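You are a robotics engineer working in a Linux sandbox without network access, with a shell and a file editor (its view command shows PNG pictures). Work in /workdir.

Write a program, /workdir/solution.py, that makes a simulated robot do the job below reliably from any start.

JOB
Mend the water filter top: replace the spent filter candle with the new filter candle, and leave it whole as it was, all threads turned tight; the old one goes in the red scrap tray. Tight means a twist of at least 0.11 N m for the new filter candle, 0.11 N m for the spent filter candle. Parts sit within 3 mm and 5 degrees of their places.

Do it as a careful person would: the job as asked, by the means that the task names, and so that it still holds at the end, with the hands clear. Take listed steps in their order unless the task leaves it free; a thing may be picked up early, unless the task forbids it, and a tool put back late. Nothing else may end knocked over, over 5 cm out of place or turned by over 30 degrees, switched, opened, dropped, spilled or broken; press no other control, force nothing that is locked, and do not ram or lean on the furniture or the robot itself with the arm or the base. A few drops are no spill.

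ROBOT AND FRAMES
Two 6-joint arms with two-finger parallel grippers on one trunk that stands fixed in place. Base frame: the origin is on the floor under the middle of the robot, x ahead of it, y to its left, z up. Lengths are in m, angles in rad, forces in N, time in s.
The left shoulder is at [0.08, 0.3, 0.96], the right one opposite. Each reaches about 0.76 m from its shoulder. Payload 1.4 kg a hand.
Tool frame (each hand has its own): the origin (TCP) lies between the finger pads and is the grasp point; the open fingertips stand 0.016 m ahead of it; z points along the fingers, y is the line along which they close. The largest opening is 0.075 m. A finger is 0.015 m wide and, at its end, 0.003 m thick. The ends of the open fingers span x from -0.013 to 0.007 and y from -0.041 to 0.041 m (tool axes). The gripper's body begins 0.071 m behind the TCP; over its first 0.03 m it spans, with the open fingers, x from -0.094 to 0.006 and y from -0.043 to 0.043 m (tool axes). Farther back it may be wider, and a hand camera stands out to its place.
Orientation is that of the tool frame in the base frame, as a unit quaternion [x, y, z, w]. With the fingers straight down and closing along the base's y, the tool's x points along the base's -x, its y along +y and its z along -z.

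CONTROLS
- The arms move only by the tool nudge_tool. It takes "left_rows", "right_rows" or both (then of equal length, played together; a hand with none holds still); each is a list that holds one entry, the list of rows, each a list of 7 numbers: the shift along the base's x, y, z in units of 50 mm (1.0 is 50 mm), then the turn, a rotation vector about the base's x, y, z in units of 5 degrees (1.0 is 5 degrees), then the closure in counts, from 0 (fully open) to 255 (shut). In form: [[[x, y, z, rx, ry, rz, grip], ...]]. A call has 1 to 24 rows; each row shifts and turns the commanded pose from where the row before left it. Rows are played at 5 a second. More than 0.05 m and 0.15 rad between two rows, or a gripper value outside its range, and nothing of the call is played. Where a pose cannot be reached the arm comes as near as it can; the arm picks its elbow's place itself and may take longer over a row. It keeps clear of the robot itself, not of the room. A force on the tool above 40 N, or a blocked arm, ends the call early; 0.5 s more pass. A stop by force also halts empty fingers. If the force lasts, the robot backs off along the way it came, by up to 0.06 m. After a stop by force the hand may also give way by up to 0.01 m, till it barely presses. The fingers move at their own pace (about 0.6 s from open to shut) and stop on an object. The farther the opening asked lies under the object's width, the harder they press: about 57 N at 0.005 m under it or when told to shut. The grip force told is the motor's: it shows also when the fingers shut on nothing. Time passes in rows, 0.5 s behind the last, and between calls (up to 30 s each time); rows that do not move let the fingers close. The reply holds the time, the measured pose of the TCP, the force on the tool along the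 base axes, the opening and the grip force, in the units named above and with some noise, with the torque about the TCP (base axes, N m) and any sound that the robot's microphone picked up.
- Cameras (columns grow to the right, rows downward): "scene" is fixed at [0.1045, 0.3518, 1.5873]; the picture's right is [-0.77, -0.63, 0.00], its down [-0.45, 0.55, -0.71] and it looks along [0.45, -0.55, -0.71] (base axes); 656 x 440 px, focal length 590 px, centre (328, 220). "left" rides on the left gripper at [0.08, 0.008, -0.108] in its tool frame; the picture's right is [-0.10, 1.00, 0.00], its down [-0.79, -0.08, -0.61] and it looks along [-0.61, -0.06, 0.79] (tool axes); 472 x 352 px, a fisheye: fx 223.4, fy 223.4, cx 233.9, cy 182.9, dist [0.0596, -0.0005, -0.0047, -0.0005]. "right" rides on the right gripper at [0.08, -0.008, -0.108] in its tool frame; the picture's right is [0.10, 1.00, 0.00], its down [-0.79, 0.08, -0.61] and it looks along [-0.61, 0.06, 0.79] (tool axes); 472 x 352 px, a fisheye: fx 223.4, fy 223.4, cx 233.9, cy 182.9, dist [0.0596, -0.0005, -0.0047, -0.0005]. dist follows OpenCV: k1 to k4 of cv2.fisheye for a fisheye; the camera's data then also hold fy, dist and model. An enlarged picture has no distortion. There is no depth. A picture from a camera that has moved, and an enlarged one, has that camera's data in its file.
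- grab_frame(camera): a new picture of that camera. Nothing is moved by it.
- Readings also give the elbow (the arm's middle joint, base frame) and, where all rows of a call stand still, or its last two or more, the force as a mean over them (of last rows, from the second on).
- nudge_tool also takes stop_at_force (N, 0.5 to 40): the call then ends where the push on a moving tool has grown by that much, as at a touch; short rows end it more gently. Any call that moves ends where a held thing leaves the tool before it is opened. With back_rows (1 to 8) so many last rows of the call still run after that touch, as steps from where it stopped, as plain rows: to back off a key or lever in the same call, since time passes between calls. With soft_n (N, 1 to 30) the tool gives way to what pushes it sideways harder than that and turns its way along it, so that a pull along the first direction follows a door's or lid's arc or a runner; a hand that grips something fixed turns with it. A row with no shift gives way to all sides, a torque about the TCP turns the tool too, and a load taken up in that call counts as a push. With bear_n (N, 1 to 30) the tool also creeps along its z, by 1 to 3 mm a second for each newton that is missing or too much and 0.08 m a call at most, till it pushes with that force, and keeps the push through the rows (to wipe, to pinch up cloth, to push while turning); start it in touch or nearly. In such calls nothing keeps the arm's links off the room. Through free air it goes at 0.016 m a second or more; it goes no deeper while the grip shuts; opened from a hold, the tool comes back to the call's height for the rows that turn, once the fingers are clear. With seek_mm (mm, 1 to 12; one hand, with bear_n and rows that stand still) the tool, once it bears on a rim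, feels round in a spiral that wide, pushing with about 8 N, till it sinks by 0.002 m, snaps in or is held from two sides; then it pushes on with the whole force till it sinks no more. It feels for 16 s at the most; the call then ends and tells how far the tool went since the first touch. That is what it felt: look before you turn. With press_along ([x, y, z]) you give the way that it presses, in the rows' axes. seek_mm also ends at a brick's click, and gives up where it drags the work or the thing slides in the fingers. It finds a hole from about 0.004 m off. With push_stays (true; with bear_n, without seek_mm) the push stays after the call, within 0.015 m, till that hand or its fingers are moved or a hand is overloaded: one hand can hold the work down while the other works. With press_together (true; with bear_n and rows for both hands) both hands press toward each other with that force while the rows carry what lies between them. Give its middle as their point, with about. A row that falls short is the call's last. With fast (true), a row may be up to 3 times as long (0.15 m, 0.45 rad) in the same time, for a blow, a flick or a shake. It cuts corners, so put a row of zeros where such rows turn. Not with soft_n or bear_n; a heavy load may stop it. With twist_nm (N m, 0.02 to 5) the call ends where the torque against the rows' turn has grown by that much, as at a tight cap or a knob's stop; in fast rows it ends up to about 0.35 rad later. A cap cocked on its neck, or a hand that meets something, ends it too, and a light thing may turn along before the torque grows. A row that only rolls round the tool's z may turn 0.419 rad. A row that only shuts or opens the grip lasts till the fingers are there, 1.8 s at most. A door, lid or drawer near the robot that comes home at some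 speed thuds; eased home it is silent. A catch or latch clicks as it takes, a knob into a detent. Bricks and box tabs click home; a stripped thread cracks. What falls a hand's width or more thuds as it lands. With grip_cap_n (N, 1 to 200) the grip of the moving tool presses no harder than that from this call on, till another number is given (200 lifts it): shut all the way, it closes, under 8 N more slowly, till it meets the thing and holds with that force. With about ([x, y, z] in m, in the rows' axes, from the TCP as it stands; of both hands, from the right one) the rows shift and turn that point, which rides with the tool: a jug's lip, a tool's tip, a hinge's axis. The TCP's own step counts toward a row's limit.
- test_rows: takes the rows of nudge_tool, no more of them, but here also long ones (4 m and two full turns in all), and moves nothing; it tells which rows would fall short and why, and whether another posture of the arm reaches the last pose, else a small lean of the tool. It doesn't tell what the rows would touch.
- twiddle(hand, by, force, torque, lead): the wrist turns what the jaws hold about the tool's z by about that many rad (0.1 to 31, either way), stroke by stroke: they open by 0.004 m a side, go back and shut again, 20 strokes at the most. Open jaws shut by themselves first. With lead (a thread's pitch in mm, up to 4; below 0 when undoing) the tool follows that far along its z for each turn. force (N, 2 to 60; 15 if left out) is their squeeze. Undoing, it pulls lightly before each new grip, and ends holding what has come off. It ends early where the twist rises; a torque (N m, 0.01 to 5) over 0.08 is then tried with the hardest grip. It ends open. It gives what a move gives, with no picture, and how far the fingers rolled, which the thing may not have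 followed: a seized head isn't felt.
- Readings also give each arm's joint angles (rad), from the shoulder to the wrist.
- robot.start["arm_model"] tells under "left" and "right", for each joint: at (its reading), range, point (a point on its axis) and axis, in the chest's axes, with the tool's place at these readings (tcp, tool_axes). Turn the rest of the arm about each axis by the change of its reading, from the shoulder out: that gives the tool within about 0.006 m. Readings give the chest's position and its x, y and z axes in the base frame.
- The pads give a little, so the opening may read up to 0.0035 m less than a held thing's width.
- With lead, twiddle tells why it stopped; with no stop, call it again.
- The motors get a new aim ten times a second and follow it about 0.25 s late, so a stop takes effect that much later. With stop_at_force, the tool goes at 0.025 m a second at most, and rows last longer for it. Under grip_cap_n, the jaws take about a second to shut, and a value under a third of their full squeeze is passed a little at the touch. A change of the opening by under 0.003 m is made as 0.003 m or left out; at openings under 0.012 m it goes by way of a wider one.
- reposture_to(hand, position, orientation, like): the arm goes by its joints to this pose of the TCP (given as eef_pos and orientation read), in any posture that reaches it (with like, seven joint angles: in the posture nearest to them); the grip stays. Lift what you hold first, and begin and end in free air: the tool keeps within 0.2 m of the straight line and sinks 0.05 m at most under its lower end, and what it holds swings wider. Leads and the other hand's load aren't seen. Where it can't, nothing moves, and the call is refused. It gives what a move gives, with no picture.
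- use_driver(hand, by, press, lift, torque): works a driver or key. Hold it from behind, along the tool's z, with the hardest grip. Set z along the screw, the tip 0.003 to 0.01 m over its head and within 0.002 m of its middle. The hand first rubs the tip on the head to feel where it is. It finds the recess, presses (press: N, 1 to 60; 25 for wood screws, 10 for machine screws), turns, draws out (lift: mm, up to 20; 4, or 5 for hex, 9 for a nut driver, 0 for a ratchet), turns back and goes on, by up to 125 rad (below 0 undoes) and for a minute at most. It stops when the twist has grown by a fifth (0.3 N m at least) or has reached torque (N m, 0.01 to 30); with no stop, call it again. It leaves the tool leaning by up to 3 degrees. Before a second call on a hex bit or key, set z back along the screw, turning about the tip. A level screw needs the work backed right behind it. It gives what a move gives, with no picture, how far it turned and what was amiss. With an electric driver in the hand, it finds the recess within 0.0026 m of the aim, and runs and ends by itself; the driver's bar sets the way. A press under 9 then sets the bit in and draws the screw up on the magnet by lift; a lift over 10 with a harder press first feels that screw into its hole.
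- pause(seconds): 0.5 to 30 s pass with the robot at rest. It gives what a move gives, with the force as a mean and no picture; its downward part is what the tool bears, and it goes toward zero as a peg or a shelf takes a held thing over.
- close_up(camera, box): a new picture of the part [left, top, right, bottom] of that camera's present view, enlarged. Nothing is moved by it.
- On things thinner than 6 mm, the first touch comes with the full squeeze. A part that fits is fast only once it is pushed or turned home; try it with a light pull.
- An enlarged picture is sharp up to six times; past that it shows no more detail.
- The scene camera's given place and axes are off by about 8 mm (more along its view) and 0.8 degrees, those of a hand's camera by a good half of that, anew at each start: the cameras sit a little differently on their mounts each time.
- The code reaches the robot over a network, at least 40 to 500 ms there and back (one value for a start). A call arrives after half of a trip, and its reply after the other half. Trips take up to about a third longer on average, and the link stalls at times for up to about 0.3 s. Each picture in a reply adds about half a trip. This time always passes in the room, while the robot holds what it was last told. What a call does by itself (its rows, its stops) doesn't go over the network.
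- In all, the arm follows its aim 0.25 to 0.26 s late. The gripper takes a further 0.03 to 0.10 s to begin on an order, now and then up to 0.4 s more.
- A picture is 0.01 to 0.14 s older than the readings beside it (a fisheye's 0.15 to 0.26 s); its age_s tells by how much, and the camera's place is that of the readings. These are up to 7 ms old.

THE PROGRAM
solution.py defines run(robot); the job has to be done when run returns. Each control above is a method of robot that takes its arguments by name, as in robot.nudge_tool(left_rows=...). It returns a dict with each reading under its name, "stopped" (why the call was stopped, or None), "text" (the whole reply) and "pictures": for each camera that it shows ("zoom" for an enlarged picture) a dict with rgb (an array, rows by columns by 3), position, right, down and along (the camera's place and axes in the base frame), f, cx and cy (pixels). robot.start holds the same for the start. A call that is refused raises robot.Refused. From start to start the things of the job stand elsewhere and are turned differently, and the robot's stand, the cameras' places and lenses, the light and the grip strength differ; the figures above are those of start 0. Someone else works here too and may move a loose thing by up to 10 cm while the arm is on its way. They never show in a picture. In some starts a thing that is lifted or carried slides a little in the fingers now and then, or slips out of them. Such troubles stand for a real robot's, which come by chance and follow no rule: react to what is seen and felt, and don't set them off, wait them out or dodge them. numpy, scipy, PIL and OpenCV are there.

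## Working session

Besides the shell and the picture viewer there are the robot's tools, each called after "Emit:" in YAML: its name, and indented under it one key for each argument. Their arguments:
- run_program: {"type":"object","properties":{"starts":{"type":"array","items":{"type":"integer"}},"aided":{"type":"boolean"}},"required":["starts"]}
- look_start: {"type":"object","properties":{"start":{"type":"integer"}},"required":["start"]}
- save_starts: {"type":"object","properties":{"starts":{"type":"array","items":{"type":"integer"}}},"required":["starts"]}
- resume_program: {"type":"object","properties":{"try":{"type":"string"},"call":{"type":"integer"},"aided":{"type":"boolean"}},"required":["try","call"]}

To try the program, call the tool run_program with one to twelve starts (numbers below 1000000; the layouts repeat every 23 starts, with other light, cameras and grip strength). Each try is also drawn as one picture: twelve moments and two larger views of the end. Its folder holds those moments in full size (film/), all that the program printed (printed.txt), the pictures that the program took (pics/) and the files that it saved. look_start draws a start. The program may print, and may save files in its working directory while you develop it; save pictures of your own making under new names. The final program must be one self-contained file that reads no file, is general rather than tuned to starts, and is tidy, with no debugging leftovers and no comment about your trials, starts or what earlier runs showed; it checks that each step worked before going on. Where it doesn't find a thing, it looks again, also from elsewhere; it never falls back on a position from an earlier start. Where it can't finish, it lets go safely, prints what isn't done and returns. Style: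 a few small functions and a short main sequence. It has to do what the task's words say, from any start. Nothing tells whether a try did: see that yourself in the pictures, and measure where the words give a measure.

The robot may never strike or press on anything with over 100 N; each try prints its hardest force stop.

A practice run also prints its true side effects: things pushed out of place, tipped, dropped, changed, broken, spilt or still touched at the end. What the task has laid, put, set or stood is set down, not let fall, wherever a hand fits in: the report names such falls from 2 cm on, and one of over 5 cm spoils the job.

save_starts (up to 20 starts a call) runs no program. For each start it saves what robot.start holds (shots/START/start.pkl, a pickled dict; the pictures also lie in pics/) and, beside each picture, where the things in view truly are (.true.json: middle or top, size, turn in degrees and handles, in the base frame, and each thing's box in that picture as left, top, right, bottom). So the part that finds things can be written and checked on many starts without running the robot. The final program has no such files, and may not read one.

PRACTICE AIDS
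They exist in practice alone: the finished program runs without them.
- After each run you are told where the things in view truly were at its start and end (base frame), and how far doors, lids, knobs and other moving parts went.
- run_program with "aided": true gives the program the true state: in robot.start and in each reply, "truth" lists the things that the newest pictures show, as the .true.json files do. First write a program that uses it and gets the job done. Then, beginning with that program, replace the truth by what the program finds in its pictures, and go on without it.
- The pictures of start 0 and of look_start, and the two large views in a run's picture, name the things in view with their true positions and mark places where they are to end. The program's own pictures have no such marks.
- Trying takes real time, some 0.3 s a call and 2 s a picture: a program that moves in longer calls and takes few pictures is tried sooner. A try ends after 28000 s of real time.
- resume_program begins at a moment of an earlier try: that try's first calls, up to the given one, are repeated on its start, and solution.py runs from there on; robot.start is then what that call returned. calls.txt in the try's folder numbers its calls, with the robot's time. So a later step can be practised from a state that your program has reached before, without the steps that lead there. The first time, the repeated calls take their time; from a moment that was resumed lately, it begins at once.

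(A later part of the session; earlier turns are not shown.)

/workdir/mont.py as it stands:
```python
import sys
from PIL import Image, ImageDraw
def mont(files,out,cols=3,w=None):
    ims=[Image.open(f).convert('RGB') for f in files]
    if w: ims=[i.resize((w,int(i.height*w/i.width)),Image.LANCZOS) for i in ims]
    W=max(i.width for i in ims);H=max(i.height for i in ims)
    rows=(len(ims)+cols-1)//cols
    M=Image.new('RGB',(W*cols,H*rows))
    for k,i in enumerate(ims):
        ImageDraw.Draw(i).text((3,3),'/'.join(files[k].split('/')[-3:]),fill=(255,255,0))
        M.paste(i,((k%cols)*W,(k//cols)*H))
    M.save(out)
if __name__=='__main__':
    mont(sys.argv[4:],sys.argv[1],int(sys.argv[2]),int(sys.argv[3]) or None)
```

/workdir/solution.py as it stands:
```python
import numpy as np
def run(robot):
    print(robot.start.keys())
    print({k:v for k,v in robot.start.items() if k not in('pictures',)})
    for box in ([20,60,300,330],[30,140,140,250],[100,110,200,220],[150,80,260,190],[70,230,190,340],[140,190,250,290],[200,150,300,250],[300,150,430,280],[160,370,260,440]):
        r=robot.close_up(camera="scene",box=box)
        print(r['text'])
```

View /workdir/tmp/a.png

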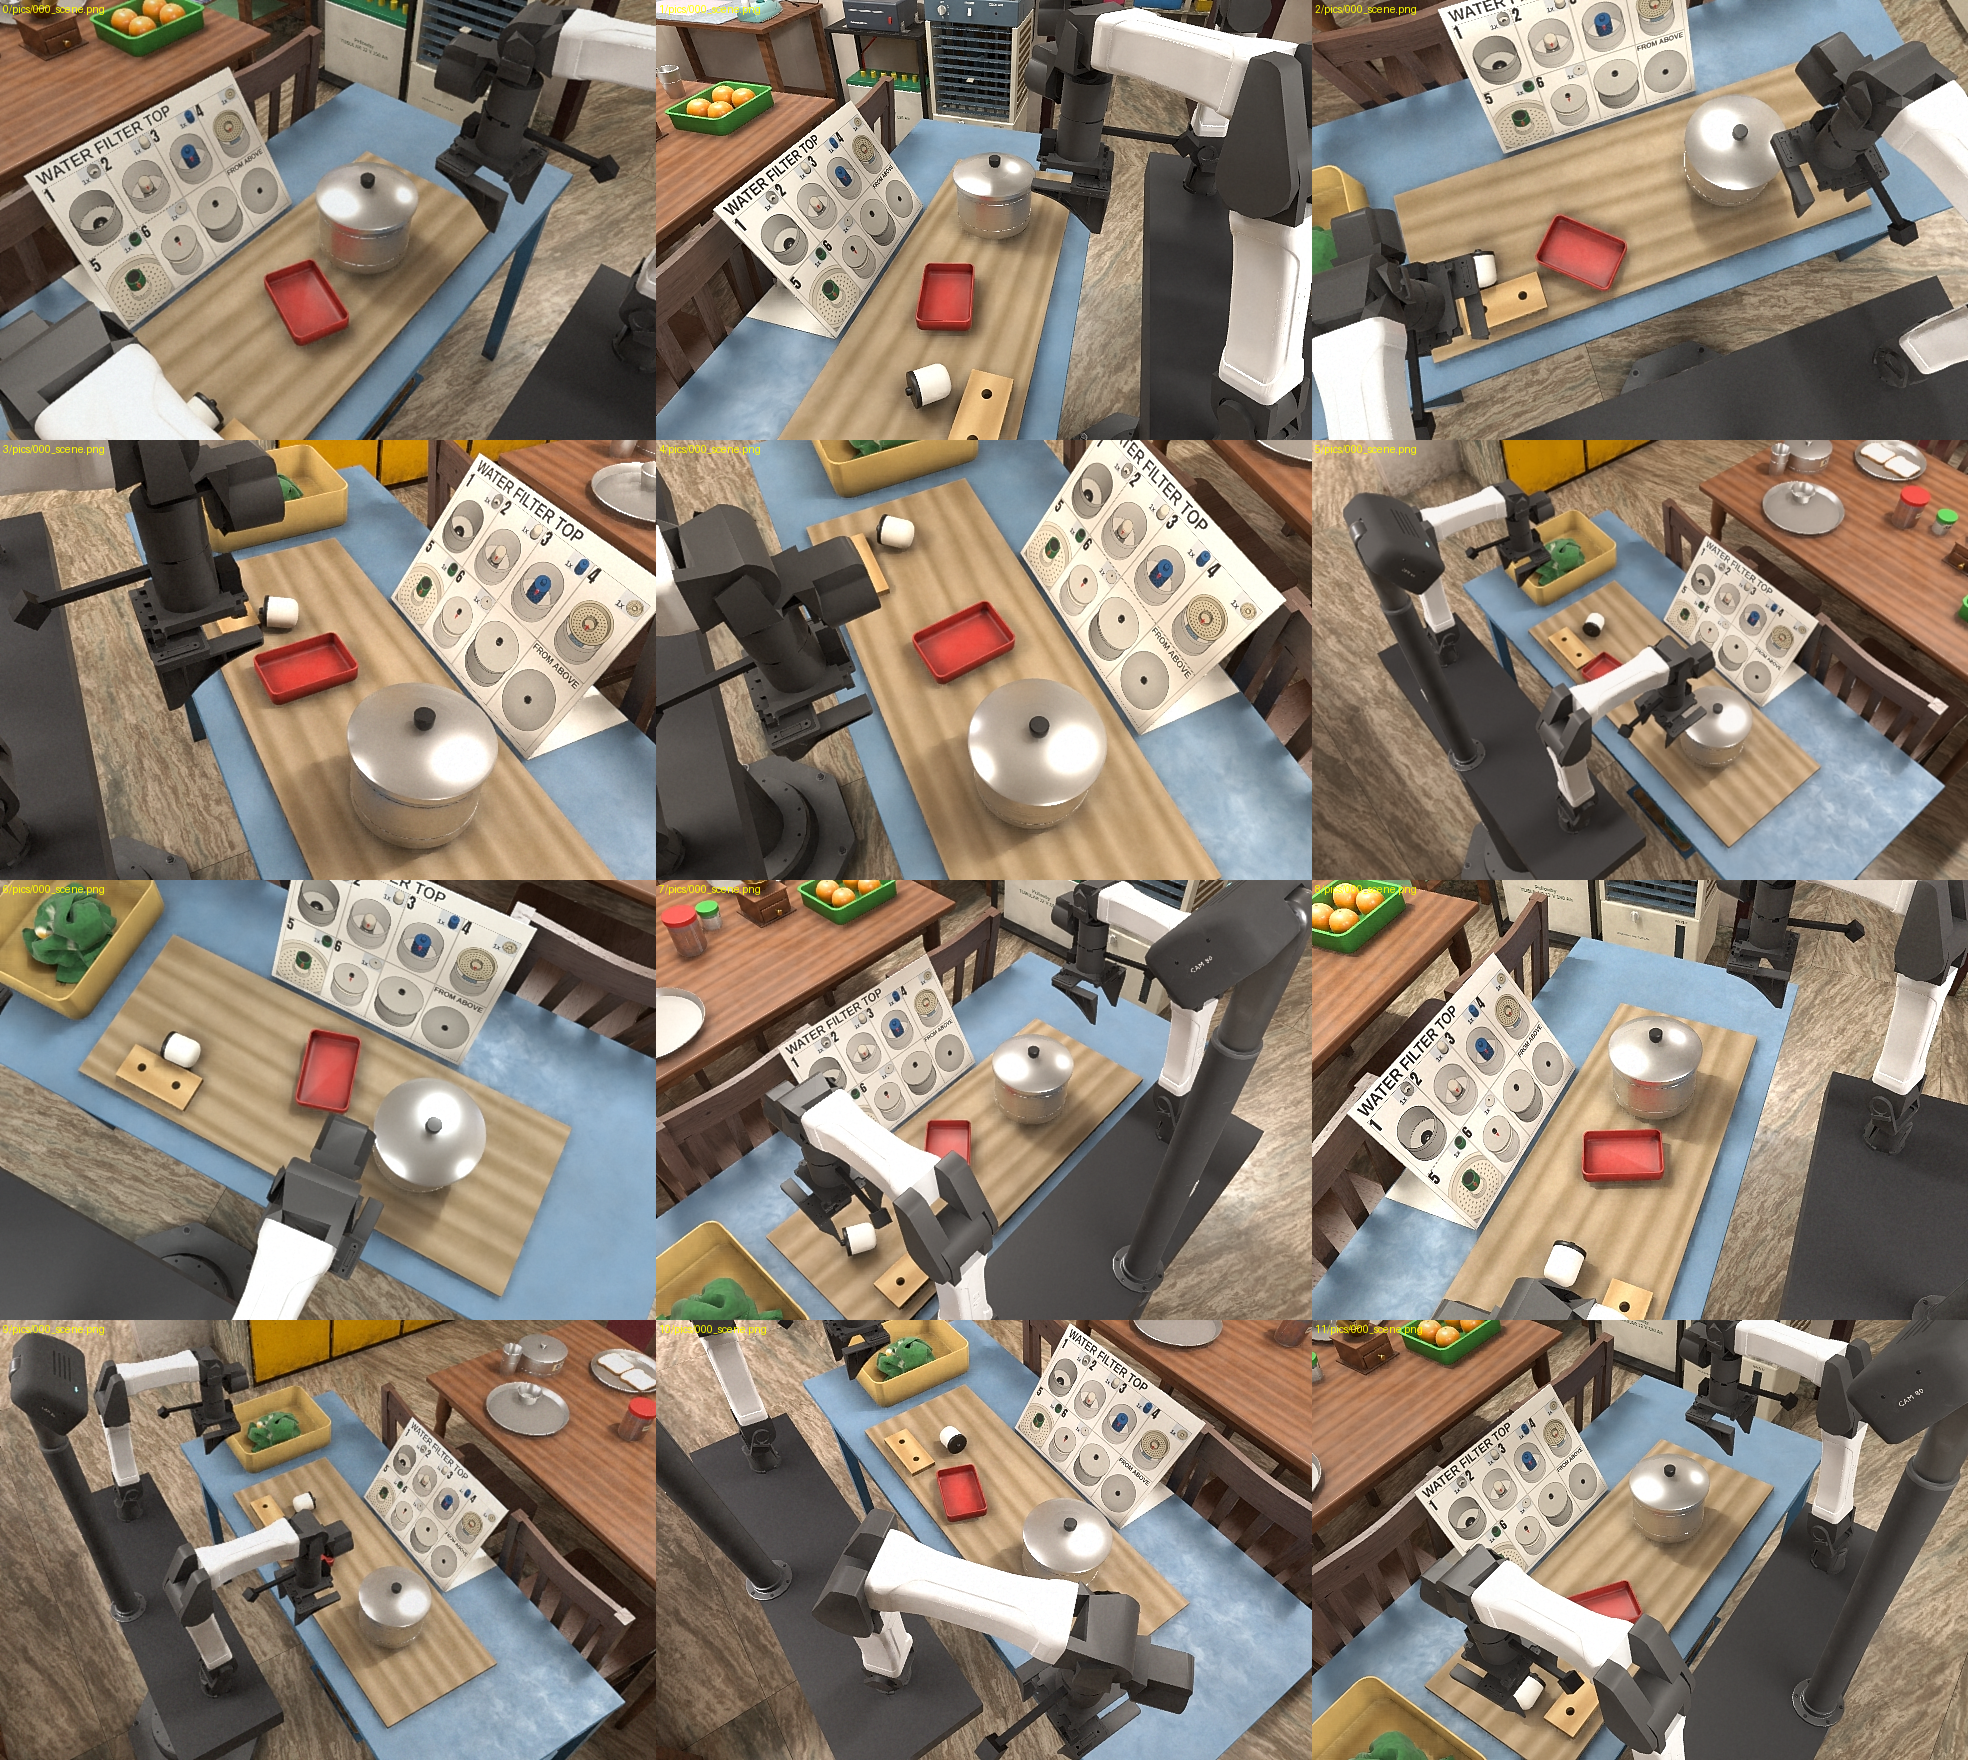

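```bash
cd /workdir; python3 - <<'EOF'
import json,glob,pickle
for i in range(12):
    th={}
    for c in ['scene','left','right']:
        for t in json.load(open(f'shots/{i}/pics/000_{c}.true.json'))['things']:
            th[t['name']]=t
    s=pickle.load(open(f'shots/{i}/start.pkl','rb'))
    print(i, s['left_eef_pos'],s['right_eef_pos'],s['chest position'], {k:(v['position'],v['f'],v['rgb'].shape) for k,v in s['pictures'].items() if k=='scene'})
    for n,t in th.items():
        if n in('chamber lid','red scrap tray'): continue
        print('   ',{k:v for k,v in t.items() if k!='box'})
print(s['pictures']['left'].keys())
EOF
python3 mont.py tmp/a.png 4 0 $(for i in 0 1 2 3 4 5 ; do echo shots/$i/pics/000_left.png shots/$i/pics/000_right.png; done)
```

```text
0 [0.3048, 0.3001, 1.0205] [0.2856, -0.2706, 1.0218] [-0.0001, -0.0001, 0.9602] {'scene': (array([0.1045, 0.3518, 1.5873]), 590.5, (440, 656, 3))}
    {'name': 'new filter candle', 'centre': [0.505, 0.145, 0.774], 'size': [0.057, 0.057, 0.069], 'yaw': 13.0, 'tilt': 95, 'foot_top_z': [0.735, 0.813]}
    {'name': 'filter chamber', 'centre': [0.547, -0.31, 0.808], 'size': [0.17, 0.17, 0.122], 'yaw': -90.0, 'tilt': 0, 'foot_top_z': [0.747, 0.869]}
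    {'name': 'scrap tray', 'centre': [0.532, -0.123, 0.762], 'size': [0.15, 0.1, 0.03], 'yaw': -24.0, 'tilt': 0, 'foot_top_z': [0.747, 0.777]}
    {'name': 'filter work board', 'centre': [0.547, -0.11, 0.748], 'size': [0.88, 0.34, 0.026], 'yaw': -90.0, 'tilt': 0, 'foot_top_z': [0.735, 0.761]}
1 [0.2667, 0.0639, 1.0226] [0.2915, -0.2643, 1.0224] [-0.0, -0.0001, 0.9601] {'scene': (array([0.2904, 0.6191, 1.4124]), 454.1, (440, 656, 3))}
    {'name': 'new filter candle', 'centre': [0.478, 0.26, 0.774], 'size': [0.057, 0.057, 0.069], 'yaw': 141.0, 'tilt': 95, 'foot_top_z': [0.733, 0.815]}
    {'name': 'filter chamber', 'centre': [0.497, -0.21, 0.808], 'size': [0.17, 0.17, 0.122], 'yaw': -90.0, 'tilt': 0, 'foot_top_z': [0.747, 0.869]}
    {'name': 'scrap tray', 'centre': [0.516, 0.066, 0.762], 'size': [0.15, 0.1, 0.03], 'yaw': -76.0, 'tilt': 0, 'foot_top_z': [0.747, 0.777]}
    {'name': 'filter work board', 'centre': [0.497, -0.01, 0.748], 'size': [0.88, 0.34, 0.026], 'yaw': -90.0, 'tilt': 0, 'foot_top_z': [0.735, 0.761]}
2 [0.3037, 0.3003, 1.0225] [0.3127, -0.24, 1.0226] [0.0, -0.0, 0.96] {'scene': (array([0.1904, 0.0721, 1.7183]), 524.9, (440, 656, 3))}
    {'name': 'new filter candle', 'centre': [0.46, 0.299, 0.774], 'size': [0.057, 0.057, 0.069], 'yaw': 96.0, 'tilt': 95, 'foot_top_z': [0.735, 0.813]}
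    {'name': 'filter chamber', 'centre': [0.497, -0.21, 0.808], 'size': [0.17, 0.17, 0.122], 'yaw': -90.0, 'tilt': 0, 'foot_top_z': [0.747, 0.869]}
    {'name': 'scrap tray', 'centre': [0.426, 0.114, 0.762], 'size': [0.15, 0.1, 0.03], 'yaw': 47.0, 'tilt': 0, 'foot_top_z': [0.747, 0.777]}
    {'name': 'filter work board', 'centre': [0.497, -0.01, 0.748], 'size': [0.88, 0.34, 0.026], 'yaw': -90.0, 'tilt': 0, 'foot_top_z': [0.735, 0.761]}
3 [0.3059, 0.3026, 1.0218] [0.2743, -0.2827, 1.0217] [-0.0001, -0.0, 0.9599] {'scene': (array([ 0.2539, -0.7485,  1.4465]), 604.4, (440, 656, 3))}
    {'name': 'new filter candle', 'centre': [0.507, 0.055, 0.774], 'size': [0.057, 0.057, 0.069], 'yaw': -102.0, 'tilt': 95, 'foot_top_z': [0.735, 0.813]}
    {'name': 'filter chamber', 'centre': [0.547, -0.36, 0.808], 'size': [0.17, 0.17, 0.122], 'yaw': -90.0, 'tilt': 0, 'foot_top_z': [0.747, 0.869]}
    {'name': 'scrap tray', 'centre': [0.502, -0.084, 0.762], 'size': [0.15, 0.1, 0.03], 'yaw': -179.0, 'tilt': 0, 'foot_top_z': [0.747, 0.777]}
    {'name': 'filter work board', 'centre': [0.547, -0.16, 0.748], 'size': [0.88, 0.34, 0.026], 'yaw': -90.0, 'tilt': 0, 'foot_top_z': [0.735, 0.761]}
    {'name': 'washing basket', 'centre': [0.62, 0.455, 0.78], 'size': [0.32, 0.25, 0.09], 'yaw': 0.0, 'tilt': 0, 'foot_top_z': [0.735, 0.825]}
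    {'name': 'green school t-shirt', 'centre': [0.623, 0.461, 0.769], 'corners': [[0.573, 0.553, 0.74], [0.52, 0.411, 0.747], [0.65, 0.38, 0.751], [0.727, 0.532, 0.741]], 'top_z': 0.84, 'own_corners': [[0.636, 0.428, 0.745], [0.64, 0.454, 0.74], [0.708, 0.519, 0.74], [0.521, 0.434, 0.74]], 'lies_open': 0.22, 'neck': [0.605, 0.505, 0.741]}
4 [0.3056, 0.298, 1.0199] [0.2677, -0.2881, 1.0214] [-0.0002, 0.0, 0.9601] {'scene': (array([ 0.3395, -0.6383,  1.5976]), 604.4, (440, 656, 3))}
    {'name': 'new filter candle', 'centre': [0.525, 0.168, 0.774], 'size': [0.057, 0.057, 0.069], 'yaw': -118.0, 'tilt': 95, 'foot_top_z': [0.733, 0.815]}
    {'name': 'filter chamber', 'centre': [0.547, -0.36, 0.808], 'size': [0.17, 0.17, 0.122], 'yaw': -90.0, 'tilt': 0, 'foot_top_z': [0.747, 0.869]}
    {'name': 'filter work board', 'centre': [0.547, -0.16, 0.748], 'size': [0.88, 0.34, 0.026], 'yaw': -90.0, 'tilt': 0, 'foot_top_z': [0.735, 0.761]}
    {'name': 'scrap tray', 'centre': [0.547, -0.108, 0.762], 'size': [0.15, 0.1, 0.03], 'yaw': 7.0, 'tilt': 0, 'foot_top_z': [0.747, 0.777]}
    {'name': 'washing basket', 'centre': [0.62, 0.455, 0.78], 'size': [0.32, 0.25, 0.09], 'yaw': 0.0, 'tilt': 0, 'foot_top_z': [0.735, 0.825]}
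    {'name': 'green school t-shirt', 'centre': [0.623, 0.461, 0.769], 'corners': [[0.573, 0.553, 0.74], [0.52, 0.411, 0.747], [0.65, 0.38, 0.751], [0.727, 0.532, 0.741]], 'top_z': 0.84, 'own_corners': [[0.636, 0.428, 0.745], [0.64, 0.454, 0.74], [0.708, 0.519, 0.74], [0.521, 0.434, 0.74]], 'lies_open': 0.22, 'neck': [0.605, 0.505, 0.741]}
5 [0.3052, 0.301, 1.0208] [0.2877, -0.3115, 1.0219] [-0.0001, 0.0, 0.9601] {'scene': (array([-0.1843, -0.8142,  2.1855]), 604.4, (440, 656, 3))}
    {'name': 'new filter candle', 'centre': [0.484, 0.198, 0.774], 'size': [0.057, 0.057, 0.069], 'yaw': -46.0, 'tilt': 95, 'foot_top_z': [0.733, 0.815]}
    {'name': 'filter chamber', 'centre': [0.497, -0.31, 0.808], 'size': [0.17, 0.17, 0.122], 'yaw': -90.0, 'tilt': 0, 'foot_top_z': [0.747, 0.869]}
    {'name': 'scrap tray', 'centre': [0.41, 0.018, 0.762], 'size': [0.15, 0.1, 0.03], 'yaw': -80.0, 'tilt': 0, 'foot_top_z': [0.747, 0.777]}
    {'name': 'filter work board', 'centre': [0.497, -0.11, 0.748], 'size': [0.88, 0.34, 0.026], 'yaw': -90.0, 'tilt': 0, 'foot_top_z': [0.735, 0.761]}
    {'name': 'washing basket', 'centre': [0.57, 0.505, 0.78], 'size': [0.32, 0.25, 0.09], 'yaw': 0.0, 'tilt': 0, 'foot_top_z': [0.735, 0.825]}
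    {'name': 'green school t-shirt', 'centre': [0.573, 0.511, 0.769], 'corners': [[0.523, 0.603, 0.74], [0.47, 0.461, 0.747], [0.6, 0.43, 0.751], [0.677, 0.582, 0.741]], 'top_z': 0.84, 'own_corners': [[0.586, 0.478, 0.745], [0.59, 0.504, 0.74], [0.658, 0.569, 0.74], [0.471, 0.484, 0.74]], 'lies_open': 0.22, 'neck': [0.555, 0.555, 0.741]}
6 [0.3051, 0.3002, 1.0213] [0.2798, -0.2771, 1.022] [-0.0001, 0.0001, 0.96] {'scene': (array([ 0.2801, -0.31  ,  1.7581]), 571.6, (440, 656, 3))}
    {'name': 'new filter candle', 'centre': [0.498, 0.117, 0.774], 'size': [0.057, 0.057, 0.069], 'yaw': -151.0, 'tilt': 93, 'foot_top_z': [0.741, 0.808]}
    {'name': 'filter chamber', 'centre': [0.547, -0.36, 0.808], 'size': [0.17, 0.17, 0.122], 'yaw': -90.0, 'tilt': 0, 'foot_top_z': [0.747, 0.869]}
    {'name': 'filter work board', 'centre': [0.547, -0.16, 0.748], 'size': [0.88, 0.34, 0.026], 'yaw': -90.0, 'tilt': 0, 'foot_top_z': [0.735, 0.761]}
    {'name': 'scrap tray', 'centre': [0.596, -0.148, 0.762], 'size': [0.15, 0.1, 0.03], 'yaw': -164.0, 'tilt': 0, 'foot_top_z': [0.747, 0.777]}
    {'name': 'washing basket', 'centre': [0.62, 0.455, 0.78], 'size': [0.32, 0.25, 0.09], 'yaw': 0.0, 'tilt': 0, 'foot_top_z': [0.735, 0.825]}
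    {'name': 'green school t-shirt', 'centre': [0.623, 0.461, 0.769], 'corners': [[0.573, 0.553, 0.74], [0.52, 0.411, 0.747], [0.65, 0.38, 0.751], [0.727, 0.532, 0.741]], 'top_z': 0.84, 'own_corners': [[0.636, 0.428, 0.745], [0.64, 0.454, 0.74], [0.708, 0.519, 0.74], [0.521, 0.434, 0.74]], 'lies_open': 0.22, 'neck': [0.605, 0.505, 0.741]}
7 [0.3057, 0.3031, 1.0206] [0.2972, -0.3623, 1.023] [-0.0, 0.0, 0.96] {'scene': (array([-0.1557,  0.5263,  1.8466]), 604.4, (440, 656, 3))}
    {'name': 'new filter candle', 'centre': [0.408, 0.266, 0.774], 'size': [0.057, 0.057, 0.069], 'yaw': -18.0, 'tilt': 95, 'foot_top_z': [0.733, 0.815]}
    {'name': 'filter chamber', 'centre': [0.397, -0.26, 0.808], 'size': [0.17, 0.17, 0.122], 'yaw': -90.0, 'tilt': 0, 'foot_top_z': [0.747, 0.869]}
    {'name': 'washing basket', 'centre': [0.47, 0.555, 0.78], 'size': [0.32, 0.25, 0.09], 'yaw': 0.0, 'tilt': 0, 'foot_top_z': [0.735, 0.825]}
    {'name': 'green school t-shirt', 'centre': [0.473, 0.561, 0.769], 'corners': [[0.423, 0.653, 0.74], [0.37, 0.511, 0.747], [0.5, 0.48, 0.751], [0.577, 0.632, 0.741]], 'top_z': 0.84, 'own_corners': [[0.486, 0.528, 0.745], [0.49, 0.554, 0.74], [0.558, 0.619, 0.74], [0.371, 0.534, 0.74]], 'lies_open': 0.22, 'neck': [0.455, 0.605, 0.741]}
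    {'name': 'filter work board', 'centre': [0.397, -0.06, 0.748], 'size': [0.88, 0.34, 0.026], 'yaw': -90.0, 'tilt': 0, 'foot_top_z': [0.735, 0.761]}
    {'name': 'scrap tray', 'centre': [0.431, -0.011, 0.762], 'size': [0.15, 0.1, 0.03], 'yaw': 131.0, 'tilt': 0, 'foot_top_z': [0.747, 0.777]}
8 [0.3058, 0.3022, 1.022] [0.2912, -0.436, 1.0226] [-0.0, 0.0, 0.9599] {'scene': (array([0.2552, 0.3898, 1.6425]), 559.7, (440, 656, 3))}
    {'name': 'new filter candle', 'centre': [0.502, 0.064, 0.774], 'size': [0.057, 0.057, 0.069], 'yaw': 17.0, 'tilt': 95, 'foot_top_z': [0.735, 0.813]}
    {'name': 'filter chamber', 'centre': [0.497, -0.36, 0.808], 'size': [0.17, 0.17, 0.122], 'yaw': -90.0, 'tilt': 0, 'foot_top_z': [0.747, 0.869]}
    {'name': 'green school t-shirt', 'centre': [0.573, 0.461, 0.769], 'corners': [[0.523, 0.553, 0.74], [0.47, 0.411, 0.747], [0.6, 0.38, 0.751], [0.677, 0.532, 0.741]], 'top_z': 0.84, 'own_corners': [[0.586, 0.428, 0.745], [0.59, 0.454, 0.74], [0.658, 0.519, 0.74], [0.471, 0.434, 0.74]], 'lies_open': 0.22, 'neck': [0.555, 0.505, 0.741]}
    {'name': 'washing basket', 'centre': [0.57, 0.455, 0.78], 'size': [0.32, 0.25, 0.09], 'yaw': 0.0, 'tilt': 0, 'foot_top_z': [0.735, 0.825]}
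    {'name': 'scrap tray', 'centre': [0.493, -0.172, 0.762], 'size': [0.15, 0.1, 0.03], 'yaw': -158.0, 'tilt': 0, 'foot_top_z': [0.747, 0.777]}
    {'name': 'filter work board', 'centre': [0.497, -0.16, 0.748], 'size': [0.88, 0.34, 0.026], 'yaw': -90.0, 'tilt': 0, 'foot_top_z': [0.735, 0.761]}
9 [0.3059, 0.298, 1.0211] [0.2591, -0.296, 1.0215] [-0.0, 0.0001, 0.9599] {'scene': (array([-0.0489, -0.9502,  2.1528]), 604.4, (440, 656, 3))}
    {'name': 'new filter candle', 'centre': [0.545, 0.16, 0.774], 'size': [0.057, 0.057, 0.069], 'yaw': 94.0, 'tilt': 95, 'foot_top_z': [0.733, 0.815]}
    {'name': 'filter chamber', 'centre': [0.547, -0.31, 0.808], 'size': [0.17, 0.17, 0.122], 'yaw': -90.0, 'tilt': 0, 'foot_top_z': [0.747, 0.869]}
    {'name': 'scrap tray', 'centre': [0.477, 0.004, 0.762], 'size': [0.15, 0.1, 0.03], 'yaw': 139.0, 'tilt': 0, 'foot_top_z': [0.747, 0.777]}
    {'name': 'filter work board', 'centre': [0.547, -0.11, 0.748], 'size': [0.88, 0.34, 0.026], 'yaw': -90.0, 'tilt': 0, 'foot_top_z': [0.735, 0.761]}
10 [0.3058, 0.2976, 1.0213] [0.2001, -0.521, 1.0214] [-0.0001, -0.0, 0.96] {'scene': (array([ 0.0625, -0.5739,  1.6612]), 451.8, (440, 656, 3))}
    {'name': 'new filter candle', 'centre': [0.497, 0.183, 0.774], 'size': [0.057, 0.057, 0.069], 'yaw': 13.0, 'tilt': 95, 'foot_top_z': [0.735, 0.813]}
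    {'name': 'scrap tray', 'centre': [0.421, 0.029, 0.762], 'size': [0.15, 0.1, 0.03], 'yaw': 69.0, 'tilt': 0, 'foot_top_z': [0.747, 0.777]}
11 [0.3054, 0.2977, 1.0231] [0.3162, -0.36, 1.0227] [-0.0001, 0.0, 0.9597] {'scene': (array([-0.0451,  0.5454,  1.8433]), 604.4, (440, 656, 3))}
    {'name': 'new filter candle', 'centre': [0.429, 0.233, 0.774], 'size': [0.057, 0.057, 0.069], 'yaw': 8.0, 'tilt': 95, 'foot_top_z': [0.735, 0.813]}
    {'name': 'filter chamber', 'centre': [0.447, -0.31, 0.808], 'size': [0.17, 0.17, 0.122], 'yaw': -90.0, 'tilt': 0, 'foot_top_z': [0.747, 0.869]}
    {'name': 'green school t-shirt', 'centre': [0.523, 0.511, 0.769], 'corners': [[0.473, 0.603, 0.74], [0.42, 0.461, 0.747], [0.55, 0.43, 0.751], [0.627, 0.582, 0.741]], 'top_z': 0.84, 'own_corners': [[0.536, 0.478, 0.745], [0.54, 0.504, 0.74], [0.608, 0.569, 0.74], [0.421, 0.484, 0.74]], 'lies_open': 0.22, 'neck': [0.505, 0.555, 0.741]}
    {'name': 'washing basket', 'centre': [0.52, 0.505, 0.78], 'size': [0.32, 0.25, 0.09], 'yaw': 0.0, 'tilt': 0, 'foot_top_z': [0.735, 0.825]}
    {'name': 'filter work board', 'centre': [0.447, -0.11, 0.748], 'size': [0.88, 0.34, 0.026], 'yaw': -90.0, 'tilt': 0, 'foot_top_z': [0.735, 0.761]}
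    {'name': 'scrap tray', 'centre': [0.417, 0.002, 0.762], 'size': [0.15, 0.1, 0.03], 'yaw': -126.0, 'tilt': 0, 'foot_top_z': [0.747, 0.777]}
dict_keys(['position', 'right', 'down', 'along', 'f', 'cx', 'cy', 'fy', 'dist', 'model', 'age_s', 'rgb'])
```

View /workdir/tmp/a.png

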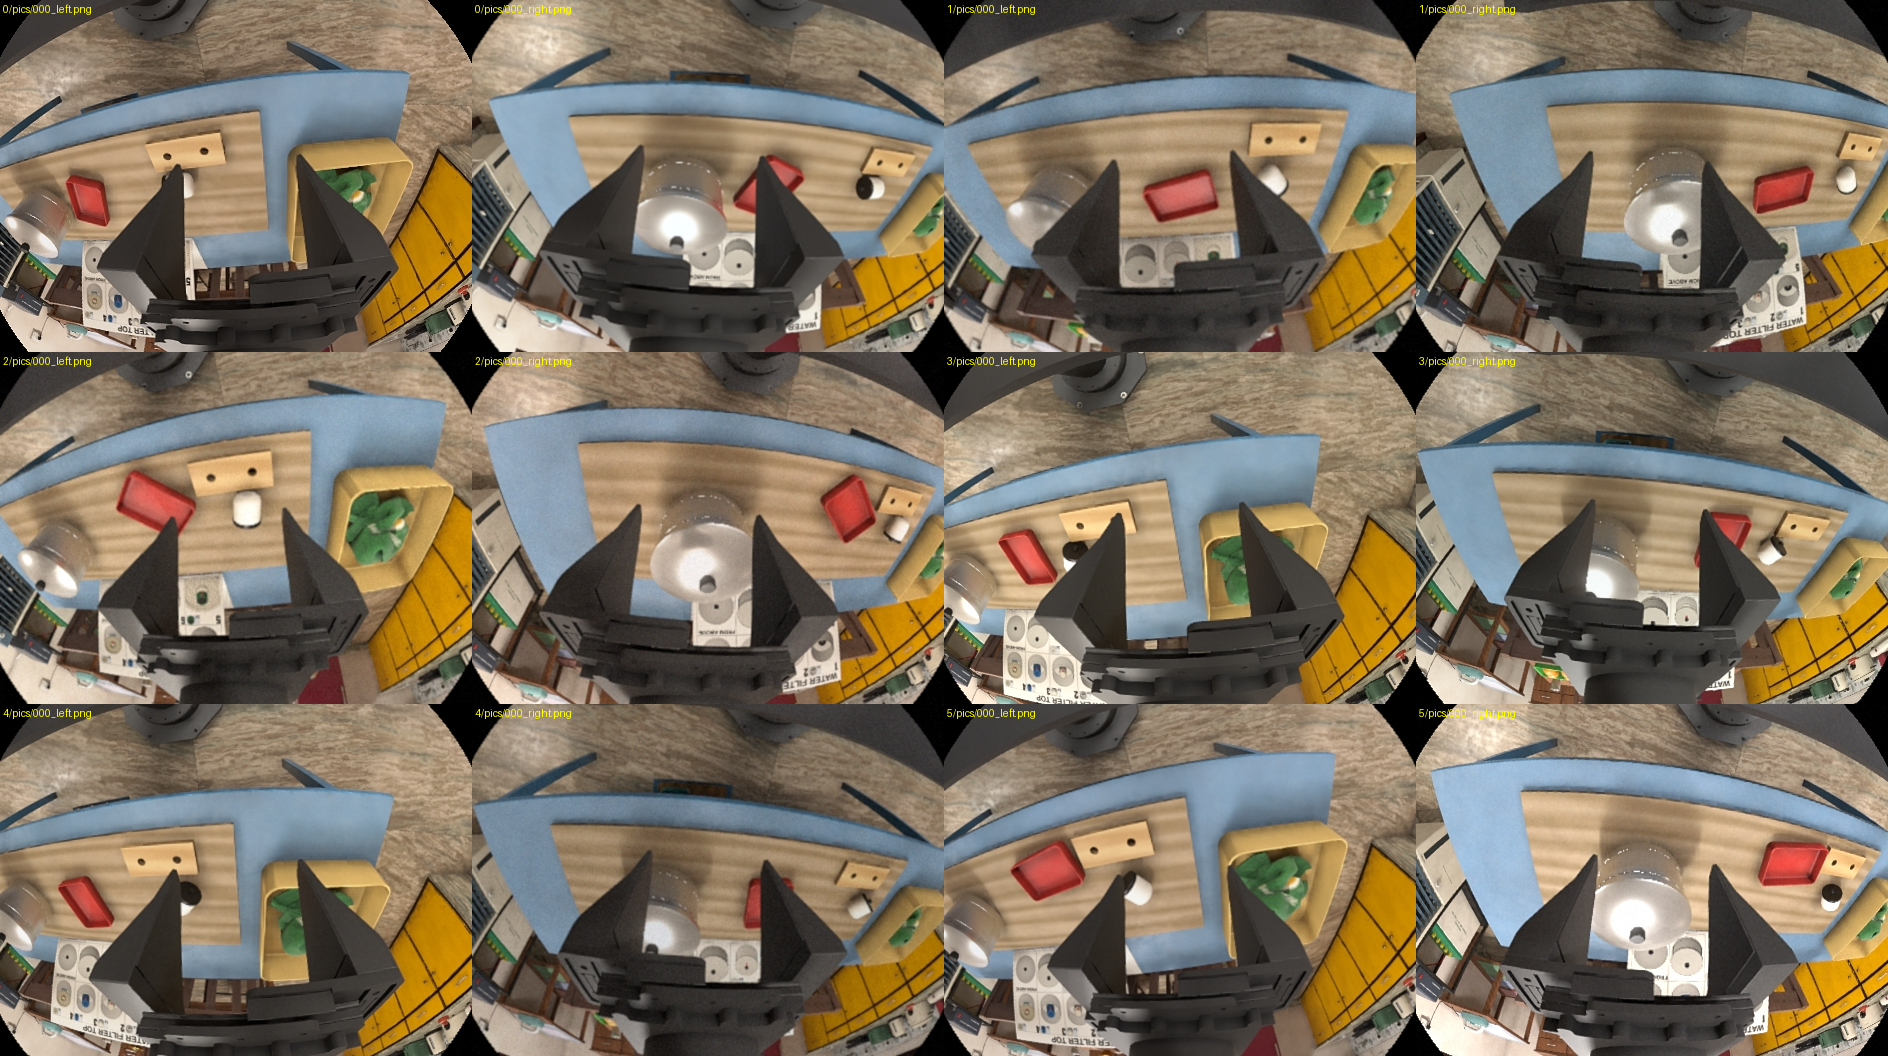

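```bash
cd /workdir; mkdir -p dev; cat > dev/xlib.py <<'EOF'
import numpy as np, cv2, pickle
from scipy.spatial.transform import Rotation as Rot
np.set_printoptions(precision=4, suppress=True, linewidth=160)
DOWN = np.diag([-1., 1., -1.])
def rot(v): return Rot.from_rotvec(v).as_matrix()
def rvec(R): return Rot.from_matrix(R).as_rotvec()
def ori(yaw=0, lean=0):
    return rot([0,0,np.radians(yaw)]) @ rot([0,-np.radians(lean),0]) @ DOWN
class X:
    def __init__(s, robot):
        s.r=robot; s.last=robot.start; s.grip={'left':0,'right':0}; s.log=[]; s.truth={}
        s.note(robot.start,'start')
    def note(s,rep,tag):
        if 'left_eef_pos' in rep: s.last=rep
        for t in rep.get('truth',[]) or []: s.truth[t['name']]=t
        s.log.append((tag,rep)); return rep
    def pose(s,h):
        return np.array(s.last[h+'_eef_pos']), Rot.from_quat(s.last[h+'_orientation']).as_matrix()
    def show(s,h,tag=''):
        l=s.last; p,R=s.pose(h)
        print(tag,'t',l['time_s'],h,p,'z',R[:,2],'F',l[h+'_contact_force'],'T',l[h+'_torque'],'gap',l[h+'_finger_gap'],l[h+'_grasp_force'],'q',l[h+'_joint angles'],l['stopped'])
    def rel(s,h,dp=(0,0,0),dr=(0,0,0),grip=None,n=None,still=0,**kw):
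        if grip is not None: s.grip[h]=grip
        dp=np.array(dp,float); dr=np.array(dr,float)
        if n is None: n=int(max(1,np.ceil(np.linalg.norm(dp)/0.03),np.ceil(np.linalg.norm(dr)/0.13)))
        rows=[[*(dp/n/0.05),*(np.degrees(dr)/n/5),s.grip[h]]]*n+[[0]*6+[s.grip[h]]]*still
        rows=[[float(x) for x in r] for r in rows]
        for i in range(0,len(rows),24):
            rep=s.note(s.r.nudge_tool(**{h+'_rows':[rows[i:i+24]]},**kw),'rel')
        return rep
    def go(s,h,p,R,it=1,**kw):
        for i in range(it):
            p0,R0=s.pose(h)
            rep=s.rel(h,np.array(p)-p0,rvec(R@R0.T),**kw)
        return rep
    def pic(s,cam,tag=''):
        rep=s.r.grab_frame(camera=cam); s.note(rep,'pic '+tag); return rep
    def save(s,name='log.pkl'):
        pickle.dump(s.log,open(name,'wb'))
EOF
cat > dev/e1.py <<'EOF'
def run(robot):
    x=X(robot); h='right'
    r=x.rel(h,[0.05,0,0]); print(r['text'], r.keys(), r['pictures'].keys())
    for i in range(3):
        x.rel(h,[0,0,0]); x.show(h,'zero')
    for i in range(5):
        x.rel(h,[0.002,0,0]); x.show(h,'+2x')
    for i in range(5):
        x.rel(h,[-0.002,0,0]); x.show(h,'-2x')
    for i in range(4):
        x.rel(h,[0,0,0.002]); x.show(h,'+2z')
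    for i in range(4):
        x.rel(h,[0,0,-0.002]); x.show(h,'-2z')
    for i in range(4):
        x.rel(h,[0,0.002,0]); x.show(h,'+2y')
    for i in range(4):
        x.rel(h,[0,-0.002,0]); x.show(h,'-2y')
    x.go(h,[0.5,-0.31,0.98],ori(0,25)); x.show(h,'go')
    x.go(h,[0.5,-0.31,0.98],ori(0,25)); x.show(h,'go')
    r=x.pic(h); print(r['text'],r.keys())
    r=robot.test_rows(right_rows=[[[2,0,0,0,0,0,0],[2,0,0,0,0,0,0],[2,0,0,0,0,0,0]]]); print(r)
    x.save()
EOF
cat dev/xlib.py dev/e1.py > solution.py
```

```text
(no output)
```

Emit:
run_program:
  starts: [0]
  aided: true

```text
start 0: the program ran to its end; ended at 26 s after 34 calls; force stops 0; side effects: none; picture: runs/003_start0/film.png
truly, at the start (base frame, m): chamber lid middle [0.547, -0.31, 0.889], turned -90.0 degrees; new filter candle middle [0.505, 0.145, 0.774], turned 13.0 degrees; red scrap tray top [0.532, -0.123, 0.751], turned 66.0 degrees; filter chamber middle [0.547, -0.31, 0.808], turned -90.0 degrees; scrap tray middle [0.532, -0.123, 0.762], turned -24.0 degrees; filter work board middle [0.547, -0.11, 0.748], turned -90.0 degrees
truly, at the end (base frame, m): chamber lid middle [0.547, -0.31, 0.889], turned -90.0 degrees; new filter candle middle [0.505, 0.145, 0.774], turned 13.0 degrees; red scrap tray top [0.532, -0.123, 0.751], turned 66.0 degrees; filter chamber middle [0.547, -0.31, 0.808], turned -90.0 degrees; scrap tray middle [0.532, -0.123, 0.762], turned -24.0 degrees; filter work board middle [0.547, -0.11, 0.748], turned -90.0 degrees; leaflet middle [0.83, -0.104, 0.868], turned -90.0 degrees
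0.2649  1.0209] z [-0.01    0.006  -0.9999] F [0.8, 1.1, 0.1] T [-0.01, -0.01, 0.02] gap 0.0749 0.1 q [0.106, 0.211, 0.0, 1.429, 1.51, 1.564, 0.103] None
-2y t 21.5 right [ 0.3357 -0.2657  1.0207] z [-0.01    0.006  -0.9999] F [0.5, -0.1, 0.5] T [0.0, 0.04, -0.01] gap 0.0749 0.0 q [0.103, 0.211, 0.0, 1.429, 1.51, 1.564, 0.103] None
-2y t 22.3 right [ 0.3359 -0.267   1.0208] z [-0.01    0.006  -0.9999] F [0.2, 1.1, 0.1] T [-0.01, 0.04, -0.03] gap 0.0749 0.0 q [0.099, 0.211, 0.0, 1.429, 1.51, 1.564, 0.099] None
-2y t 23.0 right [ 0.336  -0.2693  1.0211] z [-0.01    0.006  -0.9999] F [0.8, 1.3, 0.0] T [-0.02, 0.0, -0.01] gap 0.0749 0.1 q [0.093, 0.211, 0.0, 1.429, 1.51, 1.564, 0.093] None
go t 24.8 right [ 0.4942 -0.3099  0.9812] z [ 0.4198 -0.003  -0.9076] F [-3.4, 0.5, -1.6] T [-0.02, 0.03, 0.0] gap 0.0749 0.1 q [-0.023, 0.396, 0.0, 1.36, 0.955, 1.566, -0.024] None
go t 25.5 right [ 0.4998 -0.3108  0.9795] z [ 0.4237  0.0024 -0.9058] F [-2.7, 1.0, -0.7] T [-0.04, 0.04, -0.07] gap 0.0749 0.0 q [-0.028, 0.414, 0.0, 1.34, 0.951, 1.557, -0.026] None
taken dict_keys(['stopped', 'text', 'taken', 'truth', 'pictures'])
{'stopped': None, 'text': "right hand would fall short: row 1, 2, 3 (row 1: the arm can't take that pose from this posture; short by 0.012 m and 0.0 rad; no clear posture reaches the last pose from here)", 'right hand would fall short': "row 1, 2, 3 (row 1: the arm can't take that pose from this posture; short by 0.012 m and 0.0 rad; no clear posture reaches the last pose from here)", 'truth': [{'name': 'chamber lid', 'centre': [0.547, -0.31, 0.889], 'size': [0.186, 0.186, 0.05], 'yaw': -90.0, 'tilt': 0, 'foot_top_z': [0.864, 0.914]}, {'name': 'new filter candle', 'centre': [0.505, 0.145, 0.774], 'size': [0.057, 0.057, 0.069], 'yaw': 13.0, 'tilt': 95, 'foot_top_z':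 [0.735, 0.813]}, {'name': 'red scrap tray', 'top': [0.532, -0.123, 0.751], 'size': [0.09, 0.14], 'yaw': 66.0}, {'name': 'filter chamber', 'centre': [0.547, -0.31, 0.808], 'size': [0.17, 0.17, 0.122], 'yaw': -90.0, 'tilt': 0, 'foot_top_z': [0.747, 0.869]}, {'name': 'scrap tray', 'centre': [0.532, -0.123, 0.762], 'size': [0.15, 0.1, 0.03], 'yaw': -24.0, 'tilt': 0, 'foot_top_z': [0.747, 0.777]}, {'name': 'filter work board', 'centre': [0.547, -0.11, 0.748], 'size': [0.88, 0.34, 0.026], 'yaw': -90.0, 'tilt': 0, 'foot_top_z': [0.735, 0.761]}, {'name': 'leaflet', 'centre': [0.83, -0.104, 0.868], 'size': [0.42, 0.193, 0.265], 'yaw': -90.0, 'tilt': 0, 'foot_top_z': [0.735, 1.0]}], 'pictures': {}}
```

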